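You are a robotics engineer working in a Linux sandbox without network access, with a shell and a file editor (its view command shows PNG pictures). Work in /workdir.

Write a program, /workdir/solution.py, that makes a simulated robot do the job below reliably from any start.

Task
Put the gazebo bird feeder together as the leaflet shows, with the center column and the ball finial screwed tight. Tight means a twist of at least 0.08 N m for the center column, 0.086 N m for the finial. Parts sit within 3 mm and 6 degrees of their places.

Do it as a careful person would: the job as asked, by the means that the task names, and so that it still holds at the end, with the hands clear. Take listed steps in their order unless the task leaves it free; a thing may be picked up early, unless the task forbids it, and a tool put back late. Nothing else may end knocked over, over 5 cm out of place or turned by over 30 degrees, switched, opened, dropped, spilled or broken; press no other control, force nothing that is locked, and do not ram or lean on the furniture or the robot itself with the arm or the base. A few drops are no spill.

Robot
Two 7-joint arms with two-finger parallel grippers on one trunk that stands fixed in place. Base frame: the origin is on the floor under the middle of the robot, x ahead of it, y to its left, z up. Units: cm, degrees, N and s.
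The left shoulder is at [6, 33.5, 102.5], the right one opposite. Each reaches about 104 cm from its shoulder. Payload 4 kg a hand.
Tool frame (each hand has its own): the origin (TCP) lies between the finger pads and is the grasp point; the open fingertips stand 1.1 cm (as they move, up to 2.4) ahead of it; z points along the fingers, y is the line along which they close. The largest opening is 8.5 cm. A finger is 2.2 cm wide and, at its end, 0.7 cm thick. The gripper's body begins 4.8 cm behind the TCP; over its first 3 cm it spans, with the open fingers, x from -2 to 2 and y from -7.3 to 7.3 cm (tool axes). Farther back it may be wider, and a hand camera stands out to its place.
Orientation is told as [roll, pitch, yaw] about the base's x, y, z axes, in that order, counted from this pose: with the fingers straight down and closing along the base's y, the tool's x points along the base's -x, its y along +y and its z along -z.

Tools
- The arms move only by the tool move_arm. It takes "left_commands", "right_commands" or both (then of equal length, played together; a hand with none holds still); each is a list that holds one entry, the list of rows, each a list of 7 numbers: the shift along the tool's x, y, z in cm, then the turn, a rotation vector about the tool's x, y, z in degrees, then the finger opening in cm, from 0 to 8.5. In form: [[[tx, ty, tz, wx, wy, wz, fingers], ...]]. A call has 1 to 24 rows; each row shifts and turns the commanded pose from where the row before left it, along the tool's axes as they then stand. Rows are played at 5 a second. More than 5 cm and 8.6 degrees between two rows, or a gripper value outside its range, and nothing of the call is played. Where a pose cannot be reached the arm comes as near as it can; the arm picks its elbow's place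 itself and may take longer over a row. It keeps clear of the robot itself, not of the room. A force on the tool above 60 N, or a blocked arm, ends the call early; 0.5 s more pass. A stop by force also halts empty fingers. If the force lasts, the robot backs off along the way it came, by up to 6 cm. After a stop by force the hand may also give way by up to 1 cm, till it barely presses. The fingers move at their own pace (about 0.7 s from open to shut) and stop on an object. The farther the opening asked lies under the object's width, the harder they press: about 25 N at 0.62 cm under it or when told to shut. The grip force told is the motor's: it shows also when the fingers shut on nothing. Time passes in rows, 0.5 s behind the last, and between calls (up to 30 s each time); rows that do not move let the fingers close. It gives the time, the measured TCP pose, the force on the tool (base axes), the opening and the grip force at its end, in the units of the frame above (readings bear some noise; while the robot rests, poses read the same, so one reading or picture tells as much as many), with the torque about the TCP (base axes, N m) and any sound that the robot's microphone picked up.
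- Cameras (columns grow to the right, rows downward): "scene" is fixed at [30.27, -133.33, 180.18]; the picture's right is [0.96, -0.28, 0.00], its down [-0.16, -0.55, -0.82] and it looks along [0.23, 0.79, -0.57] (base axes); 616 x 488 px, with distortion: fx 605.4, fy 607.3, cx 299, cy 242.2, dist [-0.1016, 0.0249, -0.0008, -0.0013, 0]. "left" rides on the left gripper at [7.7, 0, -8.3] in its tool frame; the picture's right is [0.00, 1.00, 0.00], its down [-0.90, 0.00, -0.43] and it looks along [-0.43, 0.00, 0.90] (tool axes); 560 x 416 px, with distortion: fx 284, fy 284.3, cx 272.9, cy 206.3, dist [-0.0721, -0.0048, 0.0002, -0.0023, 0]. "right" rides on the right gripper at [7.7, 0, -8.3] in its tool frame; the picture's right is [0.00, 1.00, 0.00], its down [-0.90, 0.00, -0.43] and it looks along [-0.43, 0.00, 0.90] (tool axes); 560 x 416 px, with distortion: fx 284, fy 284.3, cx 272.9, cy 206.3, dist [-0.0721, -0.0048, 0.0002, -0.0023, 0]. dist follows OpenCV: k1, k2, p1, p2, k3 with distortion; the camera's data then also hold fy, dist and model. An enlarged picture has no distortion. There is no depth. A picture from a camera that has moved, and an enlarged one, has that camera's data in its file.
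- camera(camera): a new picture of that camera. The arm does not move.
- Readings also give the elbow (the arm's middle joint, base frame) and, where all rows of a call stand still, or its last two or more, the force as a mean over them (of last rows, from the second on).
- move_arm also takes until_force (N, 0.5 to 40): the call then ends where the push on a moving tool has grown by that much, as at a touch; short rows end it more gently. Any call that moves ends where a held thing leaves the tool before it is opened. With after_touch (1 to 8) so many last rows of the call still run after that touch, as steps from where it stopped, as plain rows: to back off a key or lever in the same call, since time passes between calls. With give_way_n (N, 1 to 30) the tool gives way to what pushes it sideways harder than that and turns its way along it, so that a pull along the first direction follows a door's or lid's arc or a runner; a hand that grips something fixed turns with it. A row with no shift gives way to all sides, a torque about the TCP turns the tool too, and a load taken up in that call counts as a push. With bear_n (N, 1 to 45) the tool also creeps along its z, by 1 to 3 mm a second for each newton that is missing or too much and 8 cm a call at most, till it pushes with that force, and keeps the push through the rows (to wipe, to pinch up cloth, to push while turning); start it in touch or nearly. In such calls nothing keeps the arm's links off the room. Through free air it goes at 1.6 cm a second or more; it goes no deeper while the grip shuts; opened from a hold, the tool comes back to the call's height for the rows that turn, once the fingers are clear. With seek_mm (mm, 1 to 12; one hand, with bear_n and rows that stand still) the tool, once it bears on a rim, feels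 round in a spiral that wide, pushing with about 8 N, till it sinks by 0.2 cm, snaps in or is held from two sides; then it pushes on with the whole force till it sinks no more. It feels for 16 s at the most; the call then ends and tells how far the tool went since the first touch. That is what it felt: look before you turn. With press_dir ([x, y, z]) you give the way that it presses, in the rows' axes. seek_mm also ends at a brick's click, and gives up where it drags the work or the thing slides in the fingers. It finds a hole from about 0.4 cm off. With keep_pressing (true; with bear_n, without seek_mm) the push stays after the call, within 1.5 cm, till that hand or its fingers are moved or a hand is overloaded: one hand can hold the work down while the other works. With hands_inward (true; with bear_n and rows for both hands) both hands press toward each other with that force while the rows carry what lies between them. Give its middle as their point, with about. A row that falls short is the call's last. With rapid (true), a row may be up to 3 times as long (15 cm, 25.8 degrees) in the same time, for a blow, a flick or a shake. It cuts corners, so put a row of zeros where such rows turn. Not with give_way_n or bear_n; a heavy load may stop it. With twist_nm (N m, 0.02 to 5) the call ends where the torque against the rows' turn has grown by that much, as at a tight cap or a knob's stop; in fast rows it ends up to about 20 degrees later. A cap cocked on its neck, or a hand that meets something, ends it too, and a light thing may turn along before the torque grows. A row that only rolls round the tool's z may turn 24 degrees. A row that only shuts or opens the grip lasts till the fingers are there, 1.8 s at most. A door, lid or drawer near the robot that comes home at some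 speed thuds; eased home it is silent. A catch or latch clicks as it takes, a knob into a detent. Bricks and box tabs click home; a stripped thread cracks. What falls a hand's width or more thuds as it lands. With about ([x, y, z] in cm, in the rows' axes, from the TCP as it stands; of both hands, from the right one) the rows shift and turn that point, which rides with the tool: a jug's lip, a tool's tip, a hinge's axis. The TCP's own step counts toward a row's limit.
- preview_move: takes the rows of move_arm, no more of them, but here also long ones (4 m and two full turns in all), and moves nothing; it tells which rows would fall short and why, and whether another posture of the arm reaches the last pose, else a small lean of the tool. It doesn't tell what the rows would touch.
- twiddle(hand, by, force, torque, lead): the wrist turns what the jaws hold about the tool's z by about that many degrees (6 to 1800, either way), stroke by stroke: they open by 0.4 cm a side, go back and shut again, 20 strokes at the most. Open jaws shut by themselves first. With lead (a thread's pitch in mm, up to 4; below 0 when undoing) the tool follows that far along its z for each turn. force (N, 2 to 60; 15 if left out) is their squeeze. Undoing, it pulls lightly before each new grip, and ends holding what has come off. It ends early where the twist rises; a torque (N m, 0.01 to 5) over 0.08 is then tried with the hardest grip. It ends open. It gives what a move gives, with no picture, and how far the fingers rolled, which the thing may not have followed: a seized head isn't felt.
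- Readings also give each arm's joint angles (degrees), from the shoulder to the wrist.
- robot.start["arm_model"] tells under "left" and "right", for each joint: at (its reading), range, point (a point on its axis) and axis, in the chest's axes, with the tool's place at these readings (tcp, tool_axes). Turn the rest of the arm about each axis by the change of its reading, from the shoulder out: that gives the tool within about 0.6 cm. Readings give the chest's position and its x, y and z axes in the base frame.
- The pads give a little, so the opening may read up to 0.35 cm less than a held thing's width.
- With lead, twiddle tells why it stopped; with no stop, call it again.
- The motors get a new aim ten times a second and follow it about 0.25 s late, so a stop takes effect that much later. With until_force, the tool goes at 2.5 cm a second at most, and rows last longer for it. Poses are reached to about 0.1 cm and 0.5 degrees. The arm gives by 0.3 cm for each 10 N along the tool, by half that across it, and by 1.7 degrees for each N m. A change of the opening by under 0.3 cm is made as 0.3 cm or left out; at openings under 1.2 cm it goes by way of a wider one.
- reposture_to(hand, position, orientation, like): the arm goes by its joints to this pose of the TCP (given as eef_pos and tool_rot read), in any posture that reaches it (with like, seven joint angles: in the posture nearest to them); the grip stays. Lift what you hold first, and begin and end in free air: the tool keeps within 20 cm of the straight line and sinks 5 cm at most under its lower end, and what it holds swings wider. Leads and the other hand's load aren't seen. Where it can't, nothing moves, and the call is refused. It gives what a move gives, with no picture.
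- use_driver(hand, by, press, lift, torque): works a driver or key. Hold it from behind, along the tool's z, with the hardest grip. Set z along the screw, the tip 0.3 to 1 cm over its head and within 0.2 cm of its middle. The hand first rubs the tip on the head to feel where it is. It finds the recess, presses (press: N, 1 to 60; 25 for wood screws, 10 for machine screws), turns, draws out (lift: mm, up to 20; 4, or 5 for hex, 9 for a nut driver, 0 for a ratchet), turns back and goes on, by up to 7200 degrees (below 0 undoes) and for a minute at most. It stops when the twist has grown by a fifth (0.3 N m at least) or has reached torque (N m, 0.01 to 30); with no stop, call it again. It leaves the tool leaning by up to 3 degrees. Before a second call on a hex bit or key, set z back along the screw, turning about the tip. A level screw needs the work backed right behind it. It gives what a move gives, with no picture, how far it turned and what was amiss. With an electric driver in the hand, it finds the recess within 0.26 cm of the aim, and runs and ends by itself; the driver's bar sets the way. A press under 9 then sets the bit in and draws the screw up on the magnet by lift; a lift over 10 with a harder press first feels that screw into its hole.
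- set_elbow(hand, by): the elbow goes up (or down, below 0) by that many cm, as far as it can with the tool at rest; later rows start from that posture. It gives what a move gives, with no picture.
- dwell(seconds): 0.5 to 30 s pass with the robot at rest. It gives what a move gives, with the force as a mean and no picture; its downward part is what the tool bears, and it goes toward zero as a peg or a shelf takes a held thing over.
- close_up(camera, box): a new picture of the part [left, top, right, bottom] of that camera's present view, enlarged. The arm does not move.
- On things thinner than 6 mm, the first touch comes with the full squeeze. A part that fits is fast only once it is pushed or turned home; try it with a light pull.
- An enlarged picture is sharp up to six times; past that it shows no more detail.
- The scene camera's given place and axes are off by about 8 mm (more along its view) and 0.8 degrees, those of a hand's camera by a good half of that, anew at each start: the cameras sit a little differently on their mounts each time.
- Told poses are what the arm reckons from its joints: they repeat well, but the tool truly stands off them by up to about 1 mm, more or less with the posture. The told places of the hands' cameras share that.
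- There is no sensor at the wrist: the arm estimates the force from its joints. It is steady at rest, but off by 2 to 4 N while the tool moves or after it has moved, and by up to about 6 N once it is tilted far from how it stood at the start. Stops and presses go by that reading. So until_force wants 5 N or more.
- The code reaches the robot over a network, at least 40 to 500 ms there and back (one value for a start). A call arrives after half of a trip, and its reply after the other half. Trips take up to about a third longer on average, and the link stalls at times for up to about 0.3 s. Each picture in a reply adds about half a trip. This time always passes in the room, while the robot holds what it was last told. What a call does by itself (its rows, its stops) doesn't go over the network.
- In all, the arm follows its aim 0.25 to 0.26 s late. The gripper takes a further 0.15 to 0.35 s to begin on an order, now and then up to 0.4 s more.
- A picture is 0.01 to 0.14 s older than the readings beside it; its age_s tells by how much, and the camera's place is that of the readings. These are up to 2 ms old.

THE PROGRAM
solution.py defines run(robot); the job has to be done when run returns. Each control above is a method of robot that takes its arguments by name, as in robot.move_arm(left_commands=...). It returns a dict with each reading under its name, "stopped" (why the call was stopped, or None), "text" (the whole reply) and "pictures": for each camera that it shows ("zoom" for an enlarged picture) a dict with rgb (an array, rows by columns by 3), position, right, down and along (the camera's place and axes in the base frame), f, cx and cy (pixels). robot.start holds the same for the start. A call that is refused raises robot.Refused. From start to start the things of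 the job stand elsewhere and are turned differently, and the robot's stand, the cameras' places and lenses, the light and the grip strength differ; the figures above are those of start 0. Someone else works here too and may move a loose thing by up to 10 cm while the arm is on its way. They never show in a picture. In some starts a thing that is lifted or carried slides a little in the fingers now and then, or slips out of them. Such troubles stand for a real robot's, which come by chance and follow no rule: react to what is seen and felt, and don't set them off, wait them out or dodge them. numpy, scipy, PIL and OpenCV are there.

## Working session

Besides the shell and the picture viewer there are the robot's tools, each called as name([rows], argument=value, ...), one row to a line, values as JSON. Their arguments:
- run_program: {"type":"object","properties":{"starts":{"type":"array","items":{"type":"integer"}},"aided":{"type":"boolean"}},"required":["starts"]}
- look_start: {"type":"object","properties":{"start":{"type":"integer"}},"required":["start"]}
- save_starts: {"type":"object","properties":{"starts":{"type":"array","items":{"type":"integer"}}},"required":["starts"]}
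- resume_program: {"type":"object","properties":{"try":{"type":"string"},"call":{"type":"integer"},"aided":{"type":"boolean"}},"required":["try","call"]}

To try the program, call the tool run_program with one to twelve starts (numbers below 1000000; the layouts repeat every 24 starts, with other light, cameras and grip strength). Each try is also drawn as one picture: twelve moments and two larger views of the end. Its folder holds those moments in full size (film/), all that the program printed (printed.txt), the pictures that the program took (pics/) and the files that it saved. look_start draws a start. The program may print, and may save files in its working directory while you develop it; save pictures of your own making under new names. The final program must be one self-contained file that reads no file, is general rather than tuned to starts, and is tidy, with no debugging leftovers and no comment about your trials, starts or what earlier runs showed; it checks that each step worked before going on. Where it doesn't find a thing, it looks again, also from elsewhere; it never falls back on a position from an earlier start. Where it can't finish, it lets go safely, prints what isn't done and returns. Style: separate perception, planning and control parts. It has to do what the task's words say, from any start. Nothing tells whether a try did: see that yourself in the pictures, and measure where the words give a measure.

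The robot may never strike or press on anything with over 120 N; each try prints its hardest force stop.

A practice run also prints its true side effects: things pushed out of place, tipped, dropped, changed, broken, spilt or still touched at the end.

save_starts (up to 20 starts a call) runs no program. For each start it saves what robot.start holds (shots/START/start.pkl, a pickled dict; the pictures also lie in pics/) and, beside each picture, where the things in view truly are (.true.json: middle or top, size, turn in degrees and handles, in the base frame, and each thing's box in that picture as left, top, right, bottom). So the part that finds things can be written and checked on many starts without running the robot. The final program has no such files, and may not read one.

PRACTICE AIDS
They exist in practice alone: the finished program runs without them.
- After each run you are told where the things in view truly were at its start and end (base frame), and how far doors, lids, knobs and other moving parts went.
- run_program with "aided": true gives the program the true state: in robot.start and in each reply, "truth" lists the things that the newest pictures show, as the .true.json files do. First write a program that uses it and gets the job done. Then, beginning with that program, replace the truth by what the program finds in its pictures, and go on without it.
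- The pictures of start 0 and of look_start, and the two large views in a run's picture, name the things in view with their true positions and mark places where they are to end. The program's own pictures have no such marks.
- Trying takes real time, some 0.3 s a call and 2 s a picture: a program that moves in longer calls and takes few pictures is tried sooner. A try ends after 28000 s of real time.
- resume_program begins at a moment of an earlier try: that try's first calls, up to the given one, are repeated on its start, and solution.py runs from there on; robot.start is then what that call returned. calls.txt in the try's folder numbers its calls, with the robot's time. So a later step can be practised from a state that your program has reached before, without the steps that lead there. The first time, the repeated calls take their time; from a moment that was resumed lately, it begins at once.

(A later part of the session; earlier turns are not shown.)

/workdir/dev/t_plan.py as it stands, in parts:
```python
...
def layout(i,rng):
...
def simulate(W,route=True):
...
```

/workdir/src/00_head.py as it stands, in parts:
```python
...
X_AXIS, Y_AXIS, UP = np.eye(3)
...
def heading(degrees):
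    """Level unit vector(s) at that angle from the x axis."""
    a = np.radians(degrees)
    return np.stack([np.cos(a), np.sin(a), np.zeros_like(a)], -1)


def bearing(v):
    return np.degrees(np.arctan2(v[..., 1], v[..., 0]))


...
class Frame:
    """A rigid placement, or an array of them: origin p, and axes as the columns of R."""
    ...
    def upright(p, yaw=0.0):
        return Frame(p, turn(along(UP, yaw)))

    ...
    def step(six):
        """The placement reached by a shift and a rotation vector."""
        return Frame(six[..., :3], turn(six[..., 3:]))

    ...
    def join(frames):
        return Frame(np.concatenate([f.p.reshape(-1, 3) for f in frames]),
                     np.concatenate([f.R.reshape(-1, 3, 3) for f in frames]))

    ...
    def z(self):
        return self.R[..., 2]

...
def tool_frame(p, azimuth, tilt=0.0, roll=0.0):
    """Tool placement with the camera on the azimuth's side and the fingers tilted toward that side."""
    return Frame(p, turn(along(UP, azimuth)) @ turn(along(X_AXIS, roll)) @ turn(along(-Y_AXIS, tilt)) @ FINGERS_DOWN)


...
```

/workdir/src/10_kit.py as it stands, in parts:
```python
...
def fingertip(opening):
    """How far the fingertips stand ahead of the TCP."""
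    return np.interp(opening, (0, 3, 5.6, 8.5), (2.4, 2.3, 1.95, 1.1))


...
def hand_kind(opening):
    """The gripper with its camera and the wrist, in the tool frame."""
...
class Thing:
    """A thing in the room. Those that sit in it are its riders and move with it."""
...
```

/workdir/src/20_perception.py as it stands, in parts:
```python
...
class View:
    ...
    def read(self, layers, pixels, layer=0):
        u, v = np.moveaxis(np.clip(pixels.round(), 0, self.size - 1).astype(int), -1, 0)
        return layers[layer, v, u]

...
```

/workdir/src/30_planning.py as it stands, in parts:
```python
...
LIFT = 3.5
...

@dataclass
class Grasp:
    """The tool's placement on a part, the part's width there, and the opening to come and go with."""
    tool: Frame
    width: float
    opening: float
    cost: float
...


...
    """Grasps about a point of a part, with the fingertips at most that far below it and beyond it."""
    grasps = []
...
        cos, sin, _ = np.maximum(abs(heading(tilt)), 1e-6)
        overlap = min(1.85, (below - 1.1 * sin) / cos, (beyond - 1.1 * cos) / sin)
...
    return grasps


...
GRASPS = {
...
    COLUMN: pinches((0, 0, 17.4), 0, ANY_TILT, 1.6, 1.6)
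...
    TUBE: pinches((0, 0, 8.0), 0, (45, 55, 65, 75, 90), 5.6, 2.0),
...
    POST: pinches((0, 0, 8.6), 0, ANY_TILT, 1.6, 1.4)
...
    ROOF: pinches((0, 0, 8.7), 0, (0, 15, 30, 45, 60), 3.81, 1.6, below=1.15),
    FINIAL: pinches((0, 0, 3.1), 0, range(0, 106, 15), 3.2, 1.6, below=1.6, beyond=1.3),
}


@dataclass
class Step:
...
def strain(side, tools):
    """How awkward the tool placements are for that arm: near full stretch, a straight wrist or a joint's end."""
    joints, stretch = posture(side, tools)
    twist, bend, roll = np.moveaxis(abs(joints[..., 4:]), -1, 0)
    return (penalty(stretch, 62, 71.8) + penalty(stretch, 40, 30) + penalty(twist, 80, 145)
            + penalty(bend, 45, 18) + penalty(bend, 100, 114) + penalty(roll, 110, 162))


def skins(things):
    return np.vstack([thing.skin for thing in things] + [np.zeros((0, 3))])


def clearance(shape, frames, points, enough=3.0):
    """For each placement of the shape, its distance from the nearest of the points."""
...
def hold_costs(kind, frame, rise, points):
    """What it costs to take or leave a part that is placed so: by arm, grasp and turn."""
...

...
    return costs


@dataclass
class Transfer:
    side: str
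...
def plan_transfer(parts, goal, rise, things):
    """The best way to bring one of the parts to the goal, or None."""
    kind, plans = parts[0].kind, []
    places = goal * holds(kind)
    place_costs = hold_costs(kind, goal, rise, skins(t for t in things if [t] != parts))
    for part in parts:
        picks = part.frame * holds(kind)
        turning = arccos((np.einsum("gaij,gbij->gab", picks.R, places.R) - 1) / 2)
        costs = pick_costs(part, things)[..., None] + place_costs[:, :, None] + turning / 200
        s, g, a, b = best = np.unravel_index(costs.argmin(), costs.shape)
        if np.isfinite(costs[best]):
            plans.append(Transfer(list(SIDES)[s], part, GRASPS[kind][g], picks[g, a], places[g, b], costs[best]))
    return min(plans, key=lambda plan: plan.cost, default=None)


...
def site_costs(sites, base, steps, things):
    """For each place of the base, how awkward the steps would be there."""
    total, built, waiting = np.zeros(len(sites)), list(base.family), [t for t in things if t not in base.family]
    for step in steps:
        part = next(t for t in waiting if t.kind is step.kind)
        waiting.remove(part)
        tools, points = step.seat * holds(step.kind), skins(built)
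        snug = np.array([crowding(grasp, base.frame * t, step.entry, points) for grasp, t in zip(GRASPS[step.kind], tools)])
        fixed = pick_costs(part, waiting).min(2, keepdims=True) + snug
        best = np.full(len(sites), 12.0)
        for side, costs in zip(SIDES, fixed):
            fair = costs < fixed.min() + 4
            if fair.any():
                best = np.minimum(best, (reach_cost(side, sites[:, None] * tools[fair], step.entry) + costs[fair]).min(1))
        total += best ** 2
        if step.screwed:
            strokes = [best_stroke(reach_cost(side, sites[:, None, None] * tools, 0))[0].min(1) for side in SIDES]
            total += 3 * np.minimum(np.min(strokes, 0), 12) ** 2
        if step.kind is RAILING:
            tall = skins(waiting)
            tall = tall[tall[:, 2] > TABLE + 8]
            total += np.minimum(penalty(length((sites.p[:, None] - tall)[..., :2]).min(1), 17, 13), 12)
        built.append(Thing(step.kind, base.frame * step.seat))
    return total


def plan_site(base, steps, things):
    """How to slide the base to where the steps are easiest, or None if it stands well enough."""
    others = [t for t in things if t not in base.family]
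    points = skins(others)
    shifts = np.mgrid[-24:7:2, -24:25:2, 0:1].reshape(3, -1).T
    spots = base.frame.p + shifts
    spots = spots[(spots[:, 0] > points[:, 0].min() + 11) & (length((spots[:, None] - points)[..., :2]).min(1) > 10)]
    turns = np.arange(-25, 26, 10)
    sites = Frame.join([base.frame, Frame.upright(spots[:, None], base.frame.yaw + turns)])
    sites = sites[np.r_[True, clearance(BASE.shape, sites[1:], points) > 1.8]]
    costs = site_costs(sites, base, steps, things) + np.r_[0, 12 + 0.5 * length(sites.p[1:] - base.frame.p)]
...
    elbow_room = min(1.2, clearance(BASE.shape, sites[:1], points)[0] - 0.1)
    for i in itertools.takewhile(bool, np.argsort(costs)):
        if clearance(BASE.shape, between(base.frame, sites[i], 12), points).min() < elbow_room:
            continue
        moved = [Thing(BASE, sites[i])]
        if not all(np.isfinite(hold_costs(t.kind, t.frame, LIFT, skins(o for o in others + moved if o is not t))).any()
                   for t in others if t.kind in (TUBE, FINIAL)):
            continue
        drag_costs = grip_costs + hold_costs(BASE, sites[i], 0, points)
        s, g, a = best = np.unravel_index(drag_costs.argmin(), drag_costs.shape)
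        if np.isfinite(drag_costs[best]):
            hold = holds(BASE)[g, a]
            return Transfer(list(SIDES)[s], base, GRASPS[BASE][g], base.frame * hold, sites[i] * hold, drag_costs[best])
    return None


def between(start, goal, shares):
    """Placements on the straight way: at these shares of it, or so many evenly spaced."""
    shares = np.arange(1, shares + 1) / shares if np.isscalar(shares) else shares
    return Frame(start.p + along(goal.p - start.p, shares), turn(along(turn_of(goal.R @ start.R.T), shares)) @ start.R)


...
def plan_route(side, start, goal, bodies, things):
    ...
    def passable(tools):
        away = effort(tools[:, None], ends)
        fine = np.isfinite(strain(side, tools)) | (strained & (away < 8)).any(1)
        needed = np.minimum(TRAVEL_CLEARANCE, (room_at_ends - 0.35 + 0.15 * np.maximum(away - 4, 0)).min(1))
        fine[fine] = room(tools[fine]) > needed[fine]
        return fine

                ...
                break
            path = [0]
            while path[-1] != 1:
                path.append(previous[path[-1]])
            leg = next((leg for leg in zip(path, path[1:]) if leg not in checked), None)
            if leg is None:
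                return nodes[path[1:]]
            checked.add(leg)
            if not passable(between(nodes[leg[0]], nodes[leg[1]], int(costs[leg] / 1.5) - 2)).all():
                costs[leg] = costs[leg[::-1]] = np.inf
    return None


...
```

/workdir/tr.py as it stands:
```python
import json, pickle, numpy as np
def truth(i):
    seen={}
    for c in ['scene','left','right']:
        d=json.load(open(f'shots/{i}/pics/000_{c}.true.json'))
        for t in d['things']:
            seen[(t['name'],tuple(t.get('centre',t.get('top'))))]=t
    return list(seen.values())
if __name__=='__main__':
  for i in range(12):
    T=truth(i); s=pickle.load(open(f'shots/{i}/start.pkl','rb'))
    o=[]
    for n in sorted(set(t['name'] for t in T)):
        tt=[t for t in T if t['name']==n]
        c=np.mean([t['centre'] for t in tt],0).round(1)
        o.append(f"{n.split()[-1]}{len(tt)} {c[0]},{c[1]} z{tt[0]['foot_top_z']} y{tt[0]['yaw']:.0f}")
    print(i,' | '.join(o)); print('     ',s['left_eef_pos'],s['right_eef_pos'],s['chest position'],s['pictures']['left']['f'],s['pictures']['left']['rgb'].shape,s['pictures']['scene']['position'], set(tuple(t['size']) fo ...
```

```bash
cd /workdir && python3 - <<'EOF'
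s=open('src/30_planning.py').read()
a=s.index("@dataclass\nclass Grasp"); b=s.index("@dataclass\nclass Step")
s=s[:a]+'''@dataclass
class Grasp:
    """The tool's placement on a part, the part's width there, and the opening to come and go with."""
    tool: Frame
    width: float
    opening: float
    cost: float
    for_lying: bool


def pinches(point, azimuth, tilts, width, play, below=9.0, beyond=9.0, cost=0.0, for_lying=False):
    """Grasps about a point of a part, with the fingertips at most that far below it and beyond it."""
    grasps = []
    for tilt, flip in itertools.product(tilts, (0, 180)):
        cos, sin, _ = np.maximum(abs(heading(tilt)), 1e-6)
        overlap = min(1.85, (below - 1.1 * sin) / cos, (beyond - 1.1 * cos) / sin)
        tool = tool_frame(point, azimuth, tilt) * Frame.upright(UP * (overlap - fingertip(width)), flip)
        grasps.append(Grasp(tool, width, round(width + play, 1), cost + abs(tilt) / 100 + flip / 600, for_lying))
    return grasps


ANY_TILT, SIDEWAYS = range(0, 76, 15), (60, 75, 90)
GRASPS = {
    BASE: [grasp for way in (0, 180) for grasp in pinches((0, 5.45, 2.0), way, (0, 15, 30, 45), 5.6, 1.2, below=0.6)],
    COLUMN: pinches((0, 0, 17.4), 0, ANY_TILT, 1.6, 1.6)
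    + pinches((0, 0, 15), 0, SIDEWAYS, 1.6, 1.6, beyond=0.6, for_lying=True),
    TUBE: pinches((0, 0, 8.0), 0, (45, 55, 65, 75, 90), 5.6, 2.0),
    RAILING: [grasp for x in (0.6, 1.3) for grasp in pinches((-x, 0, 4.5), 0, range(20, 71, 10), 0.9, 0.9, cost=x / 2)]
    + pinches((0, 0, 4.3), 90, SIDEWAYS, 4.6, 0.9, beyond=0.3, for_lying=True),
    POST: pinches((0, 0, 8.6), 0, ANY_TILT, 1.6, 1.4)
    + pinches((0, 0, 8), 0, SIDEWAYS, 1.6, 1.4, beyond=0.6, for_lying=True),
    RING: [grasp for way, x in ((0, 0), (0, -1.1), (180, 0), (180, 1.1))
           for grasp in pinches((x, 6.235, 0.9), way, (15, 30, 45), 2.77, 1.1, below=0.7)],
    ROOF: pinches((0, 0, 8.7), 0, (0, 15, 30, 45, 60), 3.81, 1.6, below=1.15),
    FINIAL: pinches((0, 0, 3.1), 0, range(0, 106, 15), 3.2, 1.6, below=1.6, beyond=1.3),
}


'''+s[b:]
s=s.replace('''@dataclass
class Transfer:''','''def pick_costs(part, things, rise=LIFT):
    costs = hold_costs(part.kind, part.frame, rise, skins(t for t in things if t is not part))
    costs[:, [grasp.for_lying and part.frame.z[2] > 0.7 for grasp in GRASPS[part.kind]]] = np.inf
    return costs


@dataclass
class Transfer:''')
s=s.replace("""        pick_costs = hold_costs(kind, part.frame, LIFT, skins(t for t in things if t is not part))
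""","")
s=s.replace("costs = pick_costs[..., None] + place","costs = pick_costs(part, things)[..., None] + place")
s=s.replace("hold_costs(step.kind, part.frame, LIFT, skins(waiting))","pick_costs(part, waiting)")
s=s.replace("    pick_costs = hold_costs(BASE, base.frame, 0, points)","    grip_costs = pick_costs(base, things, 0)")
s=s.replace("drag_costs = pick_costs +","drag_costs = grip_costs +")
open('src/30_planning.py','w').write(s)
EOF
(python3 dev/t_plan.py 0 2 4 6 8 10 > /tmp/a.txt & python3 dev/t_plan.py 1 3 5 7 9 11 > /tmp/b.txt; wait); cat /tmp/a.txt /tmp/b.txt | sed -E 's/pos [^|]* [012]\.[0-9] [0-9]+ \| //g'
```

```text
0 base [74.7 -1.3] | -> [70.7 -1.3] r 56/15 0.6 | (4s) | col l -53/30>-49/30 0.4 12 | screw r 75/30 90.0 | tub l 118/-55>101/-55 1.1 12 | rai r -86/-50>131/-50 4.2 12 | rai l -86/50>11/50 5.7 23 | rai r -86/-50>-109/-50 5.2 12 | rai l 94/-50>131/-50 6.1 23 | rai l -86/50>11/50 5.1 23 | rai r -86/-40>-109/-40 6.3 12 | pos l -113/-60>101/-60 3.7 22 | rin r 37/45>71/45 2.0 12 | roo l -28/45>11/45 2.1 12 | **finial FAIL** | screw r 60/30 75.0 (26s)
2 base [70.8  5.5] | -> [64.8  7.5] l 30/15 0.1 | (4s) | col l -4/15>0/15 0.2 12 | screw l 30/15 105.0 | tub r -101/-55>-105/-55 0.9 12 | rai l -82/50>45/50 4.9 23 | rai l -82/50>-75/50 5.1 32 | rai r 98/-40>165/-40 6.3 23 | rai l -82/50>45/50 5.7 22 | rai r -82/-50>-75/-50 3.2 12 | rai r 98/-50>165/-50 5.4 21 | rin r -71/30>-15/30 1.3 12 | roo l -59/45>-75/45 0.8 12 | fin l -157/-34>-90/60 1.3 22 | screw l 45/30 135.0 (22s)
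4 base [73.2  0. ] | -> [69.2  4. ] r -22/30 0.6 | (4s) | col l -58/30>-62/30 0.3 12 | screw r 75/30 90.0 | tub l -151/-55>-152/-55 0.9 22 | rai l -87/50>43/50 6.7 23 | rai l 93/-50>103/-50 4.4 13 | rai r -87/50>-17/50 5.5 13 | rai l -87/50>43/50 4.3 23 | rai r -87/-60>-77/-60 3.0 11 | rai r -87/-50>163/-50 5.7 22 | rin r -66/30>-17/30 1.3 12 | roo l 31/30>-17/30 1.5 12 | fin l -159/-34>-77/60 1.3 23 | screw l 15/30 90.0 (21s)
6 base [74.9 10.7] | -> [68.9 10.7] l -68/15 0.2 | (5s) | col l -30/15>-28/15 0.2 12 | screw l 45/30 135.0 | tub r -101/-55>-103/-55 1.0 12 | rai r -89/-60>-73/-60 3.7 22 | rai r -89/-50>167/-50 5.6 22 | rai l 91/-50>-133/-50 6.7 23 | rai l 91/-50>107/-50 3.8 23 | rai r 91/50>-13/50 5.9 23 | rai l 91/-40>-133/-40 6.5 12 | pos r 90/45>77/45 3.1 23 | rin r 55/45>-13/45 1.2 12 | roo l -39/45>-73/45 0.9 12 | fin l -152/-34>-73/60 2.1 24 | screw l 30/30 105.0 (30s)
8 base [68.9 10.4] | -> [62.9 12.4] l -87/-0 0.0 | (5s) | col l -38/15>-32/15 0.2 12 | screw l 45/15 135.0 | tub r -100/-55>-92/-55 0.9 12 | rai l -103/40>28/40 6.0 23 | rai r -103/-50>-92/-50 5.6 13 | **railing FAIL** | rai l 77/-50>-152/-50 4.5 23 | rai r -103/-50>-92/-50 3.7 12 | rai r -103/-50>148/-50 5.5 22 | rin r 40/30>88/30 2.0 12 | roo l 15/15>-32/15 0.8 12 | **finial FAIL** | screw l 30/15 105.0 (21s)
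10 base [71.8  8.9] | -> [61.8 10.9] l -62/30 0.4 | (5s) | col l -62/15>-62/15 0.2 12 | screw l 90/-0 225.0 | tub r -112/-55>-92/-55 1.0 12 | rai l 94/-50>103/-50 3.8 12 | rai r -86/-50>163/-50 5.7 13 | rai l -86/40>43/40 6.2 32 | rai l -86/50>-77/50 4.1 24 | rai r -86/-60>163/-60 3.7 13 | rai l 94/-40>-137/-40 6.9 13 | rin r -60/30>-17/30 0.8 12 | roo l 65/45>43/45 1.3 12 | fin l 28/49>88/-45 2.3 22 | screw l 30/15 105.0 (28s)
1 base [ 76.  -10.3] | -> [ 74.  -14.3] r 67/15 0.3 | (5s) | col r 57/30>52/30 0.5 12 | screw r 75/30 120.0 | tub r -113/-55>-113/-55 0.9 22 | rai l 77/-60>112/-60 4.5 21 | rai l -103/50>-8/50 6.2 24 | rai r -103/-50>-128/-50 5.3 13 | rai l -103/60>-68/60 3.7 23 | rai r -103/-60>172/-60 4.3 14 | rai r -103/-40>-128/-40 7.1 22 | pos r 12/15>22/15 4.8 23 | rin r 45/45>52/45 1.0 22 | roo l 140/-60>112/-60 2.3 12 | fin l 108/-34>-68/60 1.7 12 | screw r 60/30 90.0 (24s)
3 base [68.1  0.2] | -> [62.1  4.2] r 86/15 0.1 | (4s) | col l -66/15>-64/15 0.2 22 | screw l 30/15 120.0 | tub r 155/-55>161/-55 1.0 22 | rai l -98/50>41/50 5.2 22 | rai l -98/40>-79/40 5.5 33 | rai r -98/-50>161/-50 4.4 14 | rai l 82/-50>-139/-50 4.2 22 | rai r -98/-60>-79/-60 2.8 12 | rai r -98/-50>161/-50 5.6 22 | rin r -79/30>-19/30 1.5 12 | roo l -58/30>-79/30 0.6 13 | fin l -162/-34>-94/60 1.3 22 | screw l 45/30 135.0 (27s)
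5 base [71.6  5.1] | -> [61.6  3.1] l -61/15 0.3 | (4s) | col l -49/15>-56/15 0.2 12 | screw l 30/15 120.0 | tub r 155/-55>154/-55 0.9 32 | rai r -76/-50>-86/-50 3.5 33 | rai r 104/-60>154/-60 3.8 23 | rai l 104/-50>-146/-50 6.5 24 | rai r -76/-50>-86/-50 4.1 12 | rai r 104/-50>154/-50 5.3 32 | rai l -76/50>34/50 6.2 22 | rin r 93/30>94/30 1.6 22 | roo l 130/-60>94/-60 1.7 12 | fin l 96/-34>34/60 1.3 12 | screw r 90/30 105.0 (26s)
7 base [72.6  7. ] | -> [64.6  7. ] l 26/15 0.2 | (5s) | col l -45/15>-49/15 0.2 13 | screw l 30/15 105.0 | tub r -113/-55>-94/-55 0.9 12 | rai l 101/-50>-139/-50 4.5 13 | rai r 101/50>101/50 4.7 22 | rai r -79/40>-19/40 6.2 22 | rai l -79/50>41/50 5.8 33 | rai l -79/50>-79/50 3.6 23 | rai r 101/-40>161/-40 6.8 23 | rin r 77/30>101/30 1.4 22 | roo l 51/60>41/60 1.7 12 | fin l -136/-34>-94/60 1.9 12 | screw l 30/30 120.0 (26s)
9 base [79.9 -5.3] | -> [73.9 -7.3] r 58/30 0.8 | (5s) | col r 7/30>-2/30 0.4 12 | screw r 60/30 90.0 | tub r -107/-55>-107/-55 1.0 22 | rai r -85/40>-47/40 6.3 12 | rai l -85/50>13/50 6.5 22 | rai r -85/-50>-107/-50 6.2 13 | rai l -85/50>-47/50 6.2 23 | rai l -85/40>13/40 6.4 23 | rai r -85/-40>-107/-40 6.0 12 | pos l 97/-60>103/-60 3.9 12 | rin r 68/30>73/30 1.2 22 | roo l -108/-60>-167/-60 1.6 22 | fin l -120/-19>-77/75 2.6 22 | screw r 60/30 75.0 (22s)
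11 base [74.5  7.8] | -> [64.5  3.8] l 5/15 0.6 | (5s) | col l -34/15>-35/15 0.2 12 | screw l 30/15 105.0 | tub r -120/-55>-95/-55 1.0 12 | rai r -81/-50>130/-50 4.4 23 | rai l 99/-50>-170/-50 6.0 13 | rai r -81/-50>-110/-50 5.3 12 | rai l -81/50>-50/50 7.1 23 | rai r -81/-50>-170/-50 5.1 13 | rai l -81/50>-110/50 5.6 33 | rin r -37/30>10/30 1.7 12 | roo l 60/30>10/30 0.9 12 | fin r 127/-19>100/75 2.0 34 | screw l 30/30 120.0 (33s)
```

```bash
cd /workdir && python3 kin0.py | sed 's/.*pred-obs//' && cat > dev/t_rail.py <<'EOF'
exec(open('/workdir/dev/common.py').read())
B=Frame((70,0,74)); built=[Thing(BASE,B)]+[Thing(s.kind,B*s.seat) for s in STEPS[:8]]
R=Thing(RAILING_RACK,B)
for ov in (1.0,1.4):
  for x in (0.6,1.0,1.4):
    o=[]
    for tilt in (25,30,35,40,50,60,70):
        g=tool_frame((-x,0,4.6),0,tilt)*Frame(UP*(ov-2.35)); r=[]
        for part,P in ((built[3],skins(t for t in built if t is not built[3])),(R.riders[2],skins(t for t in R.family if t is not R.riders[2]))):
            t=(part.frame*g)[None]
            r.append(min(clearance(hand_kind(1.8).shape,t*Frame(-UP*d),P)[0] for d in (0,2,4)))
        o.append('%d: %.2f %.2f'%(tilt,*r))
    print(ov,x,' | '.join(o))
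EOF
python3 dev/t_rail.py; grep -h 'q \[' runs/010_start0/log.txt | sed -E 's/err (\[[^]]*\]) F (\[[^]]*\]) T \[[^]]*\]/\1 \2/' | sed -n '10,21p;33,45p' | cut -c1-170
```

```text
[  6.02  32.87 206.95]
[[-1.  0.  0.]
 [-0. -1. -0.]
 [ 0. -0.  1.]]
[[  6.    33.01  89.64]
 [  6.    33.55 102.48]
 [  6.    34.19 123.52]
 [  6.    33.55 144.56]
 [  6.    32.92 165.4 ]
 [  6.    32.89 176.  ]
 [  6.02  32.87 192.75]]
[[ 0.  0. -1.]
 [-0.  1.  0.]
 [ 0.  0.  1.]
 [-0.  1. -0.]
 [ 0. -0.  1.]
 [-0.  1.  0.]
 [ 0. -0.  1.]]
[  6.   -32.86 206.94]
[[-1.  0. -0.]
 [-0. -1.  0.]
 [-0.  0.  1.]]
[[  6.   -32.99  89.64]
 [  6.   -33.52 102.48]
 [  6.   -34.17 123.52]
 [  6.01 -33.53 144.56]
 [  6.01 -32.89 165.4 ]
 [  6.   -32.88 175.99]
 [  6.   -32.85 192.74]]
[[ 0.  0.  1.]
 [-0.  1.  0.]
 [-0.  0. -1.]
 [-0.  1. -0.]
 [-0. -0. -1.]
 [-0.  1. -0.]
 [ 0. -0. -1.]]
 [-0.16  0.08 -1.01  0.1   0.86  0.02 -0.16]
 [ 1.81 -1.59  7.12  0.24 -6.32 -2.25  1.77]
 [-0.74 -0.54 -1.57  2.05  0.96 -0.85 -0.99]
 [ 0.47 -0.68  1.64  0.09 -1.33 -0.7   0.71]
 [18.68 -2.72 23.4   0.5  -4.52 -0.41  4.81]
 [ 0.1  -0.04  0.14 -0.07 -0.07 -0.08  0.04]
 [-5.76  1.92 -9.6  -0.15  6.92  4.32 -4.25]
 [-0.07 -0.03 -0.08  0.08 -0.05 -0.05 -0.02]
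 [ 4.15 -0.33  5.76  0.21 -0.34 -3.42 -0.46]
 [ 0.14 -0.06  0.22 -0.02 -0.01  0.02  0.06]
1.0 0.6 25: -0.46 1.18 | 30: -0.37 1.29 | 35: -0.09 1.08 | 40: 0.18 0.81 | 50: 0.47 0.31 | 60: -0.26 -0.09 | 70: -1.02 -0.59
1.0 1.0 25: -0.38 1.18 | 30: -0.06 1.01 | 35: 0.25 0.82 | 40: 0.35 0.61 | 50: 0.29 0.38 | 60: -0.33 -0.11 | 70: -1.04 -0.58
1.0 1.4 25: -0.07 0.83 | 30: 0.19 0.67 | 35: 0.36 0.49 | 40: 0.66 0.45 | 50: 0.16 0.31 | 60: -0.40 -0.13 | 70: -1.04 -0.66
1.4 0.6 25: -0.67 1.05 | 30: -0.42 0.91 | 35: -0.13 0.81 | 40: -0.00 0.67 | 50: 0.35 0.10 | 60: -0.33 -0.24 | 70: -1.06 -0.76
1.4 1.0 25: -0.49 0.86 | 30: -0.23 0.96 | 35: 0.04 0.72 | 40: 0.28 0.48 | 50: 0.25 0.07 | 60: -0.46 -0.30 | 70: -1.08 -0.62
1.4 1.4 25: -0.22 0.83 | 30: 0.09 0.67 | 35: 0.25 0.49 | 40: 0.47 0.45 | 50: 0.08 0.12 | 60: -0.54 -0.28 | 70: -1.08 -0.71
 l [66.87  3.83 85.36] [-59.8  62.1   0.1] [ 0.07  0.03 -0.04] [-1.6, 2.7, 0.6] g 5.55 18.5 q [-26  71 -58 100  45  -6  28] None 220.3 
 l [66.89  3.86 85.03] [-59.8  62.1   0.1] [ 0.09  0.06 -0.07] [-2.0, 2.4, 0.6] g 5.55 18.9 q [-26  72 -58 100  45  -6  28] None 221.4 
 l [66.88  3.84 84.8 ] [-59.8  62.1   0.1] [ 0.08  0.04 -0.  ] [-2.0, 3.1, 0.8] g 5.55 18.6 q [-26  72 -58 100  45  -6  28] None 222.2 
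 l [66.85  3.81 84.44] [-59.8  62.1   0. ] [ 0.05  0.01 -0.06] [-3.3, 2.2, 0.8] g 5.55 18.4 q [-26  72 -57 100  45  -7  28] None 223.0 
 l [66.86  3.79 84.23] [-59.8  62.1   0.1] [ 0.06 -0.01  0.03] [-3.2, 2.3, 0.8] g 5.55 18.8 q [-26  72 -57 100  45  -7  28] None 223.8 
 l [66.85  3.78 83.9 ] [-59.8  62.1   0.1] [ 0.05 -0.02 -0.  ] [-2.9, 2.0, 0.8] g 5.55 19.0 q [-26  73 -57  99  45  -7  28] None 224.6 
 l [66.87  3.8  83.56] [-59.7  62.1   0.1] [ 0.07  0.   -0.04] [-3.0, 1.1, 1.5] g 5.55 19.0 q [-26  73 -57  99  45  -8  28] None 225.4 
 l [66.84  3.78 83.37] [-59.8  62.    0.1] [ 0.04 -0.02  0.07] [-4.0, 1.5, 2.0] g 5.55 18.5 q [-26  73 -56  99  45  -8  28] None 226.2 
 l [66.86  3.77 83.37] [-59.8  62.    0. ] [ 0.06 -0.03  0.37] [-5.1, 2.5, 7.7] g 5.55 18.9 q [-26  73 -57  99  45  -7  28] None 227.0 
 l [66.84  3.78 83.37] [-59.8  62.    0. ] [ 0.04 -0.02  0.37] [-3.8, 1.6, 1.5] g 8.51 0.1 q [-26  73 -56  99  45  -8  28] None 228.8 
 l [63.65  9.16 86.34] [-59.7  62.    0.1] [-0.06  0.01  0.05] [-3.1, 1.3, 1.8] g 8.51 0.0 q [-36  70 -61 107  47  -5  29] None 229.9 
 l [ 54.94  24.95 104.84] [-59.8   0.    0.2] [-0.06 -0.05 -0.16] [-1.0, 0.6, -0.6] g 8.51 0.1 q [-10  30 -34  71  16  83  38] None 233.0 
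 r [62.04 -0.42 82.  ] [120.8  32.4  -0.3] [ 0.07 -0.15  0.4 ] [-0.3, -0.2, 5.6] g 0.89 24.2 q [  0  74 -56  47  21  76  91] None 252.0 
 r [62.03 -0.4  81.41] [120.8  32.2  -0.2] [ 0.06 -0.13  0.11] [0.6, -1.5, 0.0] g 0.89 25.2 q [  0  75 -55  47  21  75  91] None 252.9 
 r [62.04 -0.42 81.06] [120.8  32.3  -0.2] [ 0.07 -0.15  0.06] [0.5, 0.1, 0.0] g 0.89 24.7 q [  0  75 -55  47  21  75  91] None 253.7 
 r [62.02 -0.4  80.8 ] [120.8  32.3  -0.2] [ 0.05 -0.13  0.1 ] [1.3, 1.5, -0.3] g 0.89 24.5 q [  0  75 -55  47  22  74  91] None 254.5 
 r [62.02 -0.39 80.8 ] [120.8  32.2  -0.2] [ 0.05 -0.12  0.4 ] [0.1, 0.8, 4.5] g 0.89 25.0 q [  0  75 -55  47  22  74  91] None 255.3 
 r [62.03 -0.39 80.8 ] [120.9  32.2  -0.2] [ 0.06 -0.12  0.7 ] [-1.1, -0.2, 8.5] g 0.93 24.9 q [  0  75 -55  47  21  75  91] None 256.1 
 r [62.02 -0.4  80.79] [120.8  32.3  -0.2] [ 0.05 -0.13  0.69] [1.3, 1.6, -0.3] g 1.81 0.1 q [  0  75 -55  47  21  74  91] None 257.7 
 r [63.36 -2.67 84.41] [120.7  32.3  -0.3] [ 0.02 -0.13  0.07] [-0.5, 0.6, -0.6] g 1.81 0.1 q [ -1  73 -56  43  20  80  92] None 258.7 
 r [ 52.01 -22.06  97.  ] [60.1 40.5 -0.1] [ 0.01 -0.06  0.  ] [-0.2, -0.1, 0.9] g 1.81 0.0 q [-56  36 -67 113  -2  28  62] None 261.8 
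 l [ 53.25  14.69 102.03] [-7.9 25.1 -0.1] [ 0.05 -0.04  0.03] [0.2, 2.7, -0.4] g 3.15 0.1 q [ 14  14 -14 102  17  42 -30] None 264.8 
 l [53.25 14.68 88.96] [-7.9 25.1 -0.1] [ 0.05 -0.05 -0.04] [0.3, 2.0, 0.4] g 3.15 0.1 q [ 22  25  -4 114  29  19 -44] None 266.0 
 l [53.22 14.65 83.94] [-7.9 25.   0. ] [ 0.02 -0.08 -0.06] [-0.4, 1.5, 0.6] g 3.15 0.1 q [ 29  31   4 118  33   9 -49] None 268.6 
 l [53.24 14.68 83.96] [-7.9 25.   0. ] [ 0.04 -0.05 -0.04] [-0.9, 1.3, 0.2] g 1.59 24.3 q [ 29  30   4 118  33   9 -49] None 269.8 
```

```bash
cd /workdir && python3 - <<'EOF'
s=open('src/30_planning.py').read()
s=s.replace("""[grasp for x in (0.6, 1.3) for grasp in pinches((-x, 0, 4.5), 0, range(20, 71, 10), 0.9, 0.9, cost=x / 2)]
""","""pinches((-1.25, 0, 4.6), 0, (33, 40, 47), 0.9, 0.7, below=1.5)
""")
s=s.replace("below=9.0, beyond=9.0, cost=0.0, for_lying","below=9.0, beyond=9.0, for_lying").replace("cost + abs(tilt) / 100","tilt / 100")
s=s.replace("""            if not passable(between(nodes[leg[0]], nodes[leg[1]], int(costs[leg] / 1.5) - 2)).all():
                costs[leg] = costs[leg[::-1]] = np.inf
""","""            tools = between(nodes[leg[0]], nodes[leg[1]], int(costs[leg] / 1.5) - 2)
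            toll = np.minimum(strain(side, tools), 3).sum() if passable(tools).all() else np.inf
            costs[leg] = costs[leg[::-1]] = costs[leg] + toll
""")
open('src/30_planning.py','w').write(s)
EOF
cat > dev/t_why.py <<'EOF'
__name__='x'; exec(open('/workdir/dev/t_plan.py').read())
_pt=plan_transfer
def plan_transfer(parts,goal,rise,things):
    p=_pt(parts,goal,rise,things)
    if p is None:
        k=parts[0].kind; print(k.name,parts[0].frame.p,bearing(parts[0].frame.z),goal.p,goal.yaw)
        print(' place',hold_costs(k,goal,rise,skins(t for t in things if [t]!=parts)).min(2).round(1))
        print(' place free',hold_costs(k,goal,rise,skins([])).min(2).round(1))
        print(' pick',pick_costs(parts[0],things).min(2).round(1)); print(' pick free',pick_costs(parts[0],[]).min(2).round(1))
    return p
for i in map(int,sys.argv[1:]):
    W=layout(i%12,np.random.default_rng(i)); print([(t.kind.name,t.frame.p[:2].round()) for t in W]); print(simulate(W,False))
EOF
python3 dev/t_why.py 0 8
```

```text
[('base', array([75., -1.])), ('eave ring', array([ 77., -27.])), ('roof', array([73., 36.])), ('seed tube', array([74., 14.])), ('railing rack', array([ 58., -17.])), ('post rack', array([56., 19.])), ('finial', array([57.,  3.]))]
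finial [57.19  2.91 75.83] -79.80491838763334 [70.7 -1.3 94.5] -169.00000000000003
 place [[inf inf 2.9 inf 0.2 1.3 0.2 0.4 0.3 0.5 0.6 0.5 1.4 2.4 2.7 inf]
 [inf inf 2.2 4.5 0.2 1.1 0.2 0.4 0.3 0.5 0.6 0.6 1.1 2.5 2.5 inf]]
 place free [[inf inf 2.9 inf 0.2 1.3 0.2 0.4 0.3 0.4 0.6 0.5 1.4 0.8 2.2 1.2]
 [inf inf 2.2 4.5 0.2 1.1 0.2 0.4 0.3 0.4 0.6 0.6 1.1 0.7 1.8 1.2]]
 pick [[inf inf inf inf inf inf inf inf inf inf inf inf inf inf inf inf]
 [inf inf inf inf inf inf inf inf inf inf inf inf inf inf inf inf]]
 pick free [[inf inf inf inf inf inf inf inf inf inf 3.2 4.4 0.6 1.5 0.5 0.8]
 [inf inf inf inf inf 1.7 inf 1.1 0.3 0.5 0.4 0.5 0.4 0.6 1.  1. ]]
base [74.7 -1.3] | -> [70.7 -1.3] r 56/15 0.6 | (4s) | col l -53/30>-49/30 0.4 | screw r 75/30 90.0 | tub l 118/-55>101/-55 1.1 | rai r -86/-47>131/-47 2.7 | rai l -86/40>11/40 2.7 | rai r -86/-40>-109/-40 2.9 | rai l 94/-47>131/-47 3.5 | rai l 94/-47>-169/-47 2.9 | rai r -86/-40>-109/-40 3.1 | pos r 37/15>41/15 1.4 | pos r 67/15>41/15 0.5 | pos r 7/30>56/30 2.0 | pos l -113/-60>101/-60 3.7 | pos r 172/-75>161/-75 2.2 | pos l 52/30>26/30 0.5 | rin r 37/45>71/45 2.0 | roo l -28/45>11/45 2.1 | **finial FAIL** | screw r 60/30 75.0 (11s)
[('base', array([69., 10.])), ('eave ring', array([ 82., -30.])), ('roof', array([75., 50.])), ('seed tube', array([ 71., -10.])), ('railing rack', array([ 58., -16.])), ('post rack', array([56., 33.])), ('finial', array([54.,  1.]))]
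finial [53.6   0.86 75.83] 12.463429503892522 [64.9 12.4 94.5] -72.0
 place [[2.5 2.6 0.1 0.7 0.2 0.3 0.2 0.4 0.4 0.5 0.9 0.5 1.4 2.6 4.  inf]
 [inf inf inf inf 0.3 1.7 0.2 0.4 0.3 0.5 0.5 0.5 1.2 2.8 2.7 inf]]
 place free [[2.5 2.6 0.1 0.7 0.2 0.3 0.2 0.4 0.4 0.4 0.9 0.5 1.4 0.6 3.3 1.1]
 [inf inf inf inf 0.3 1.6 0.2 0.4 0.3 0.4 0.5 0.5 1.2 0.8 2.  1.3]]
 pick [[inf inf inf inf inf inf inf inf inf inf inf inf inf inf inf inf]
 [inf inf inf inf inf inf inf inf inf inf inf inf inf inf inf inf]]
 pick free [[inf inf inf inf inf inf inf inf inf inf 2.4 3.9 0.5 1.5 0.6 0.9]
 [inf inf inf inf inf inf inf inf inf inf inf inf 0.7 3.6 0.8 2.7]]
base [68.9 10.4] | -> [64.9 12.4] l -87/-0 0.0 | (4s) | col l -38/15>-42/15 0.2 | screw l 45/15 120.0 | tub r -100/-55>-102/-55 0.9 | rai l -103/40>48/40 3.1 | rai l -103/40>-72/40 2.4 | rai r -103/-47>168/-47 3.0 | rai l 77/-47>-132/-47 2.3 | rai r -103/-47>-72/-47 2.4 | rai r -103/-40>168/-40 3.2 | pos l -98/-45>-147/-45 2.2 | pos r 97/45>78/45 2.2 | pos l 37/-0>3/-0 1.8 | pos l -23/-0>-27/-0 0.0 | pos l -68/-0>-57/-0 0.1 | pos l 7/-0>3/-0 0.1 | rin r 40/45>-12/45 1.5 | roo l -45/45>-72/45 0.7 | **finial FAIL** | screw l 45/30 135.0 (12s)
```

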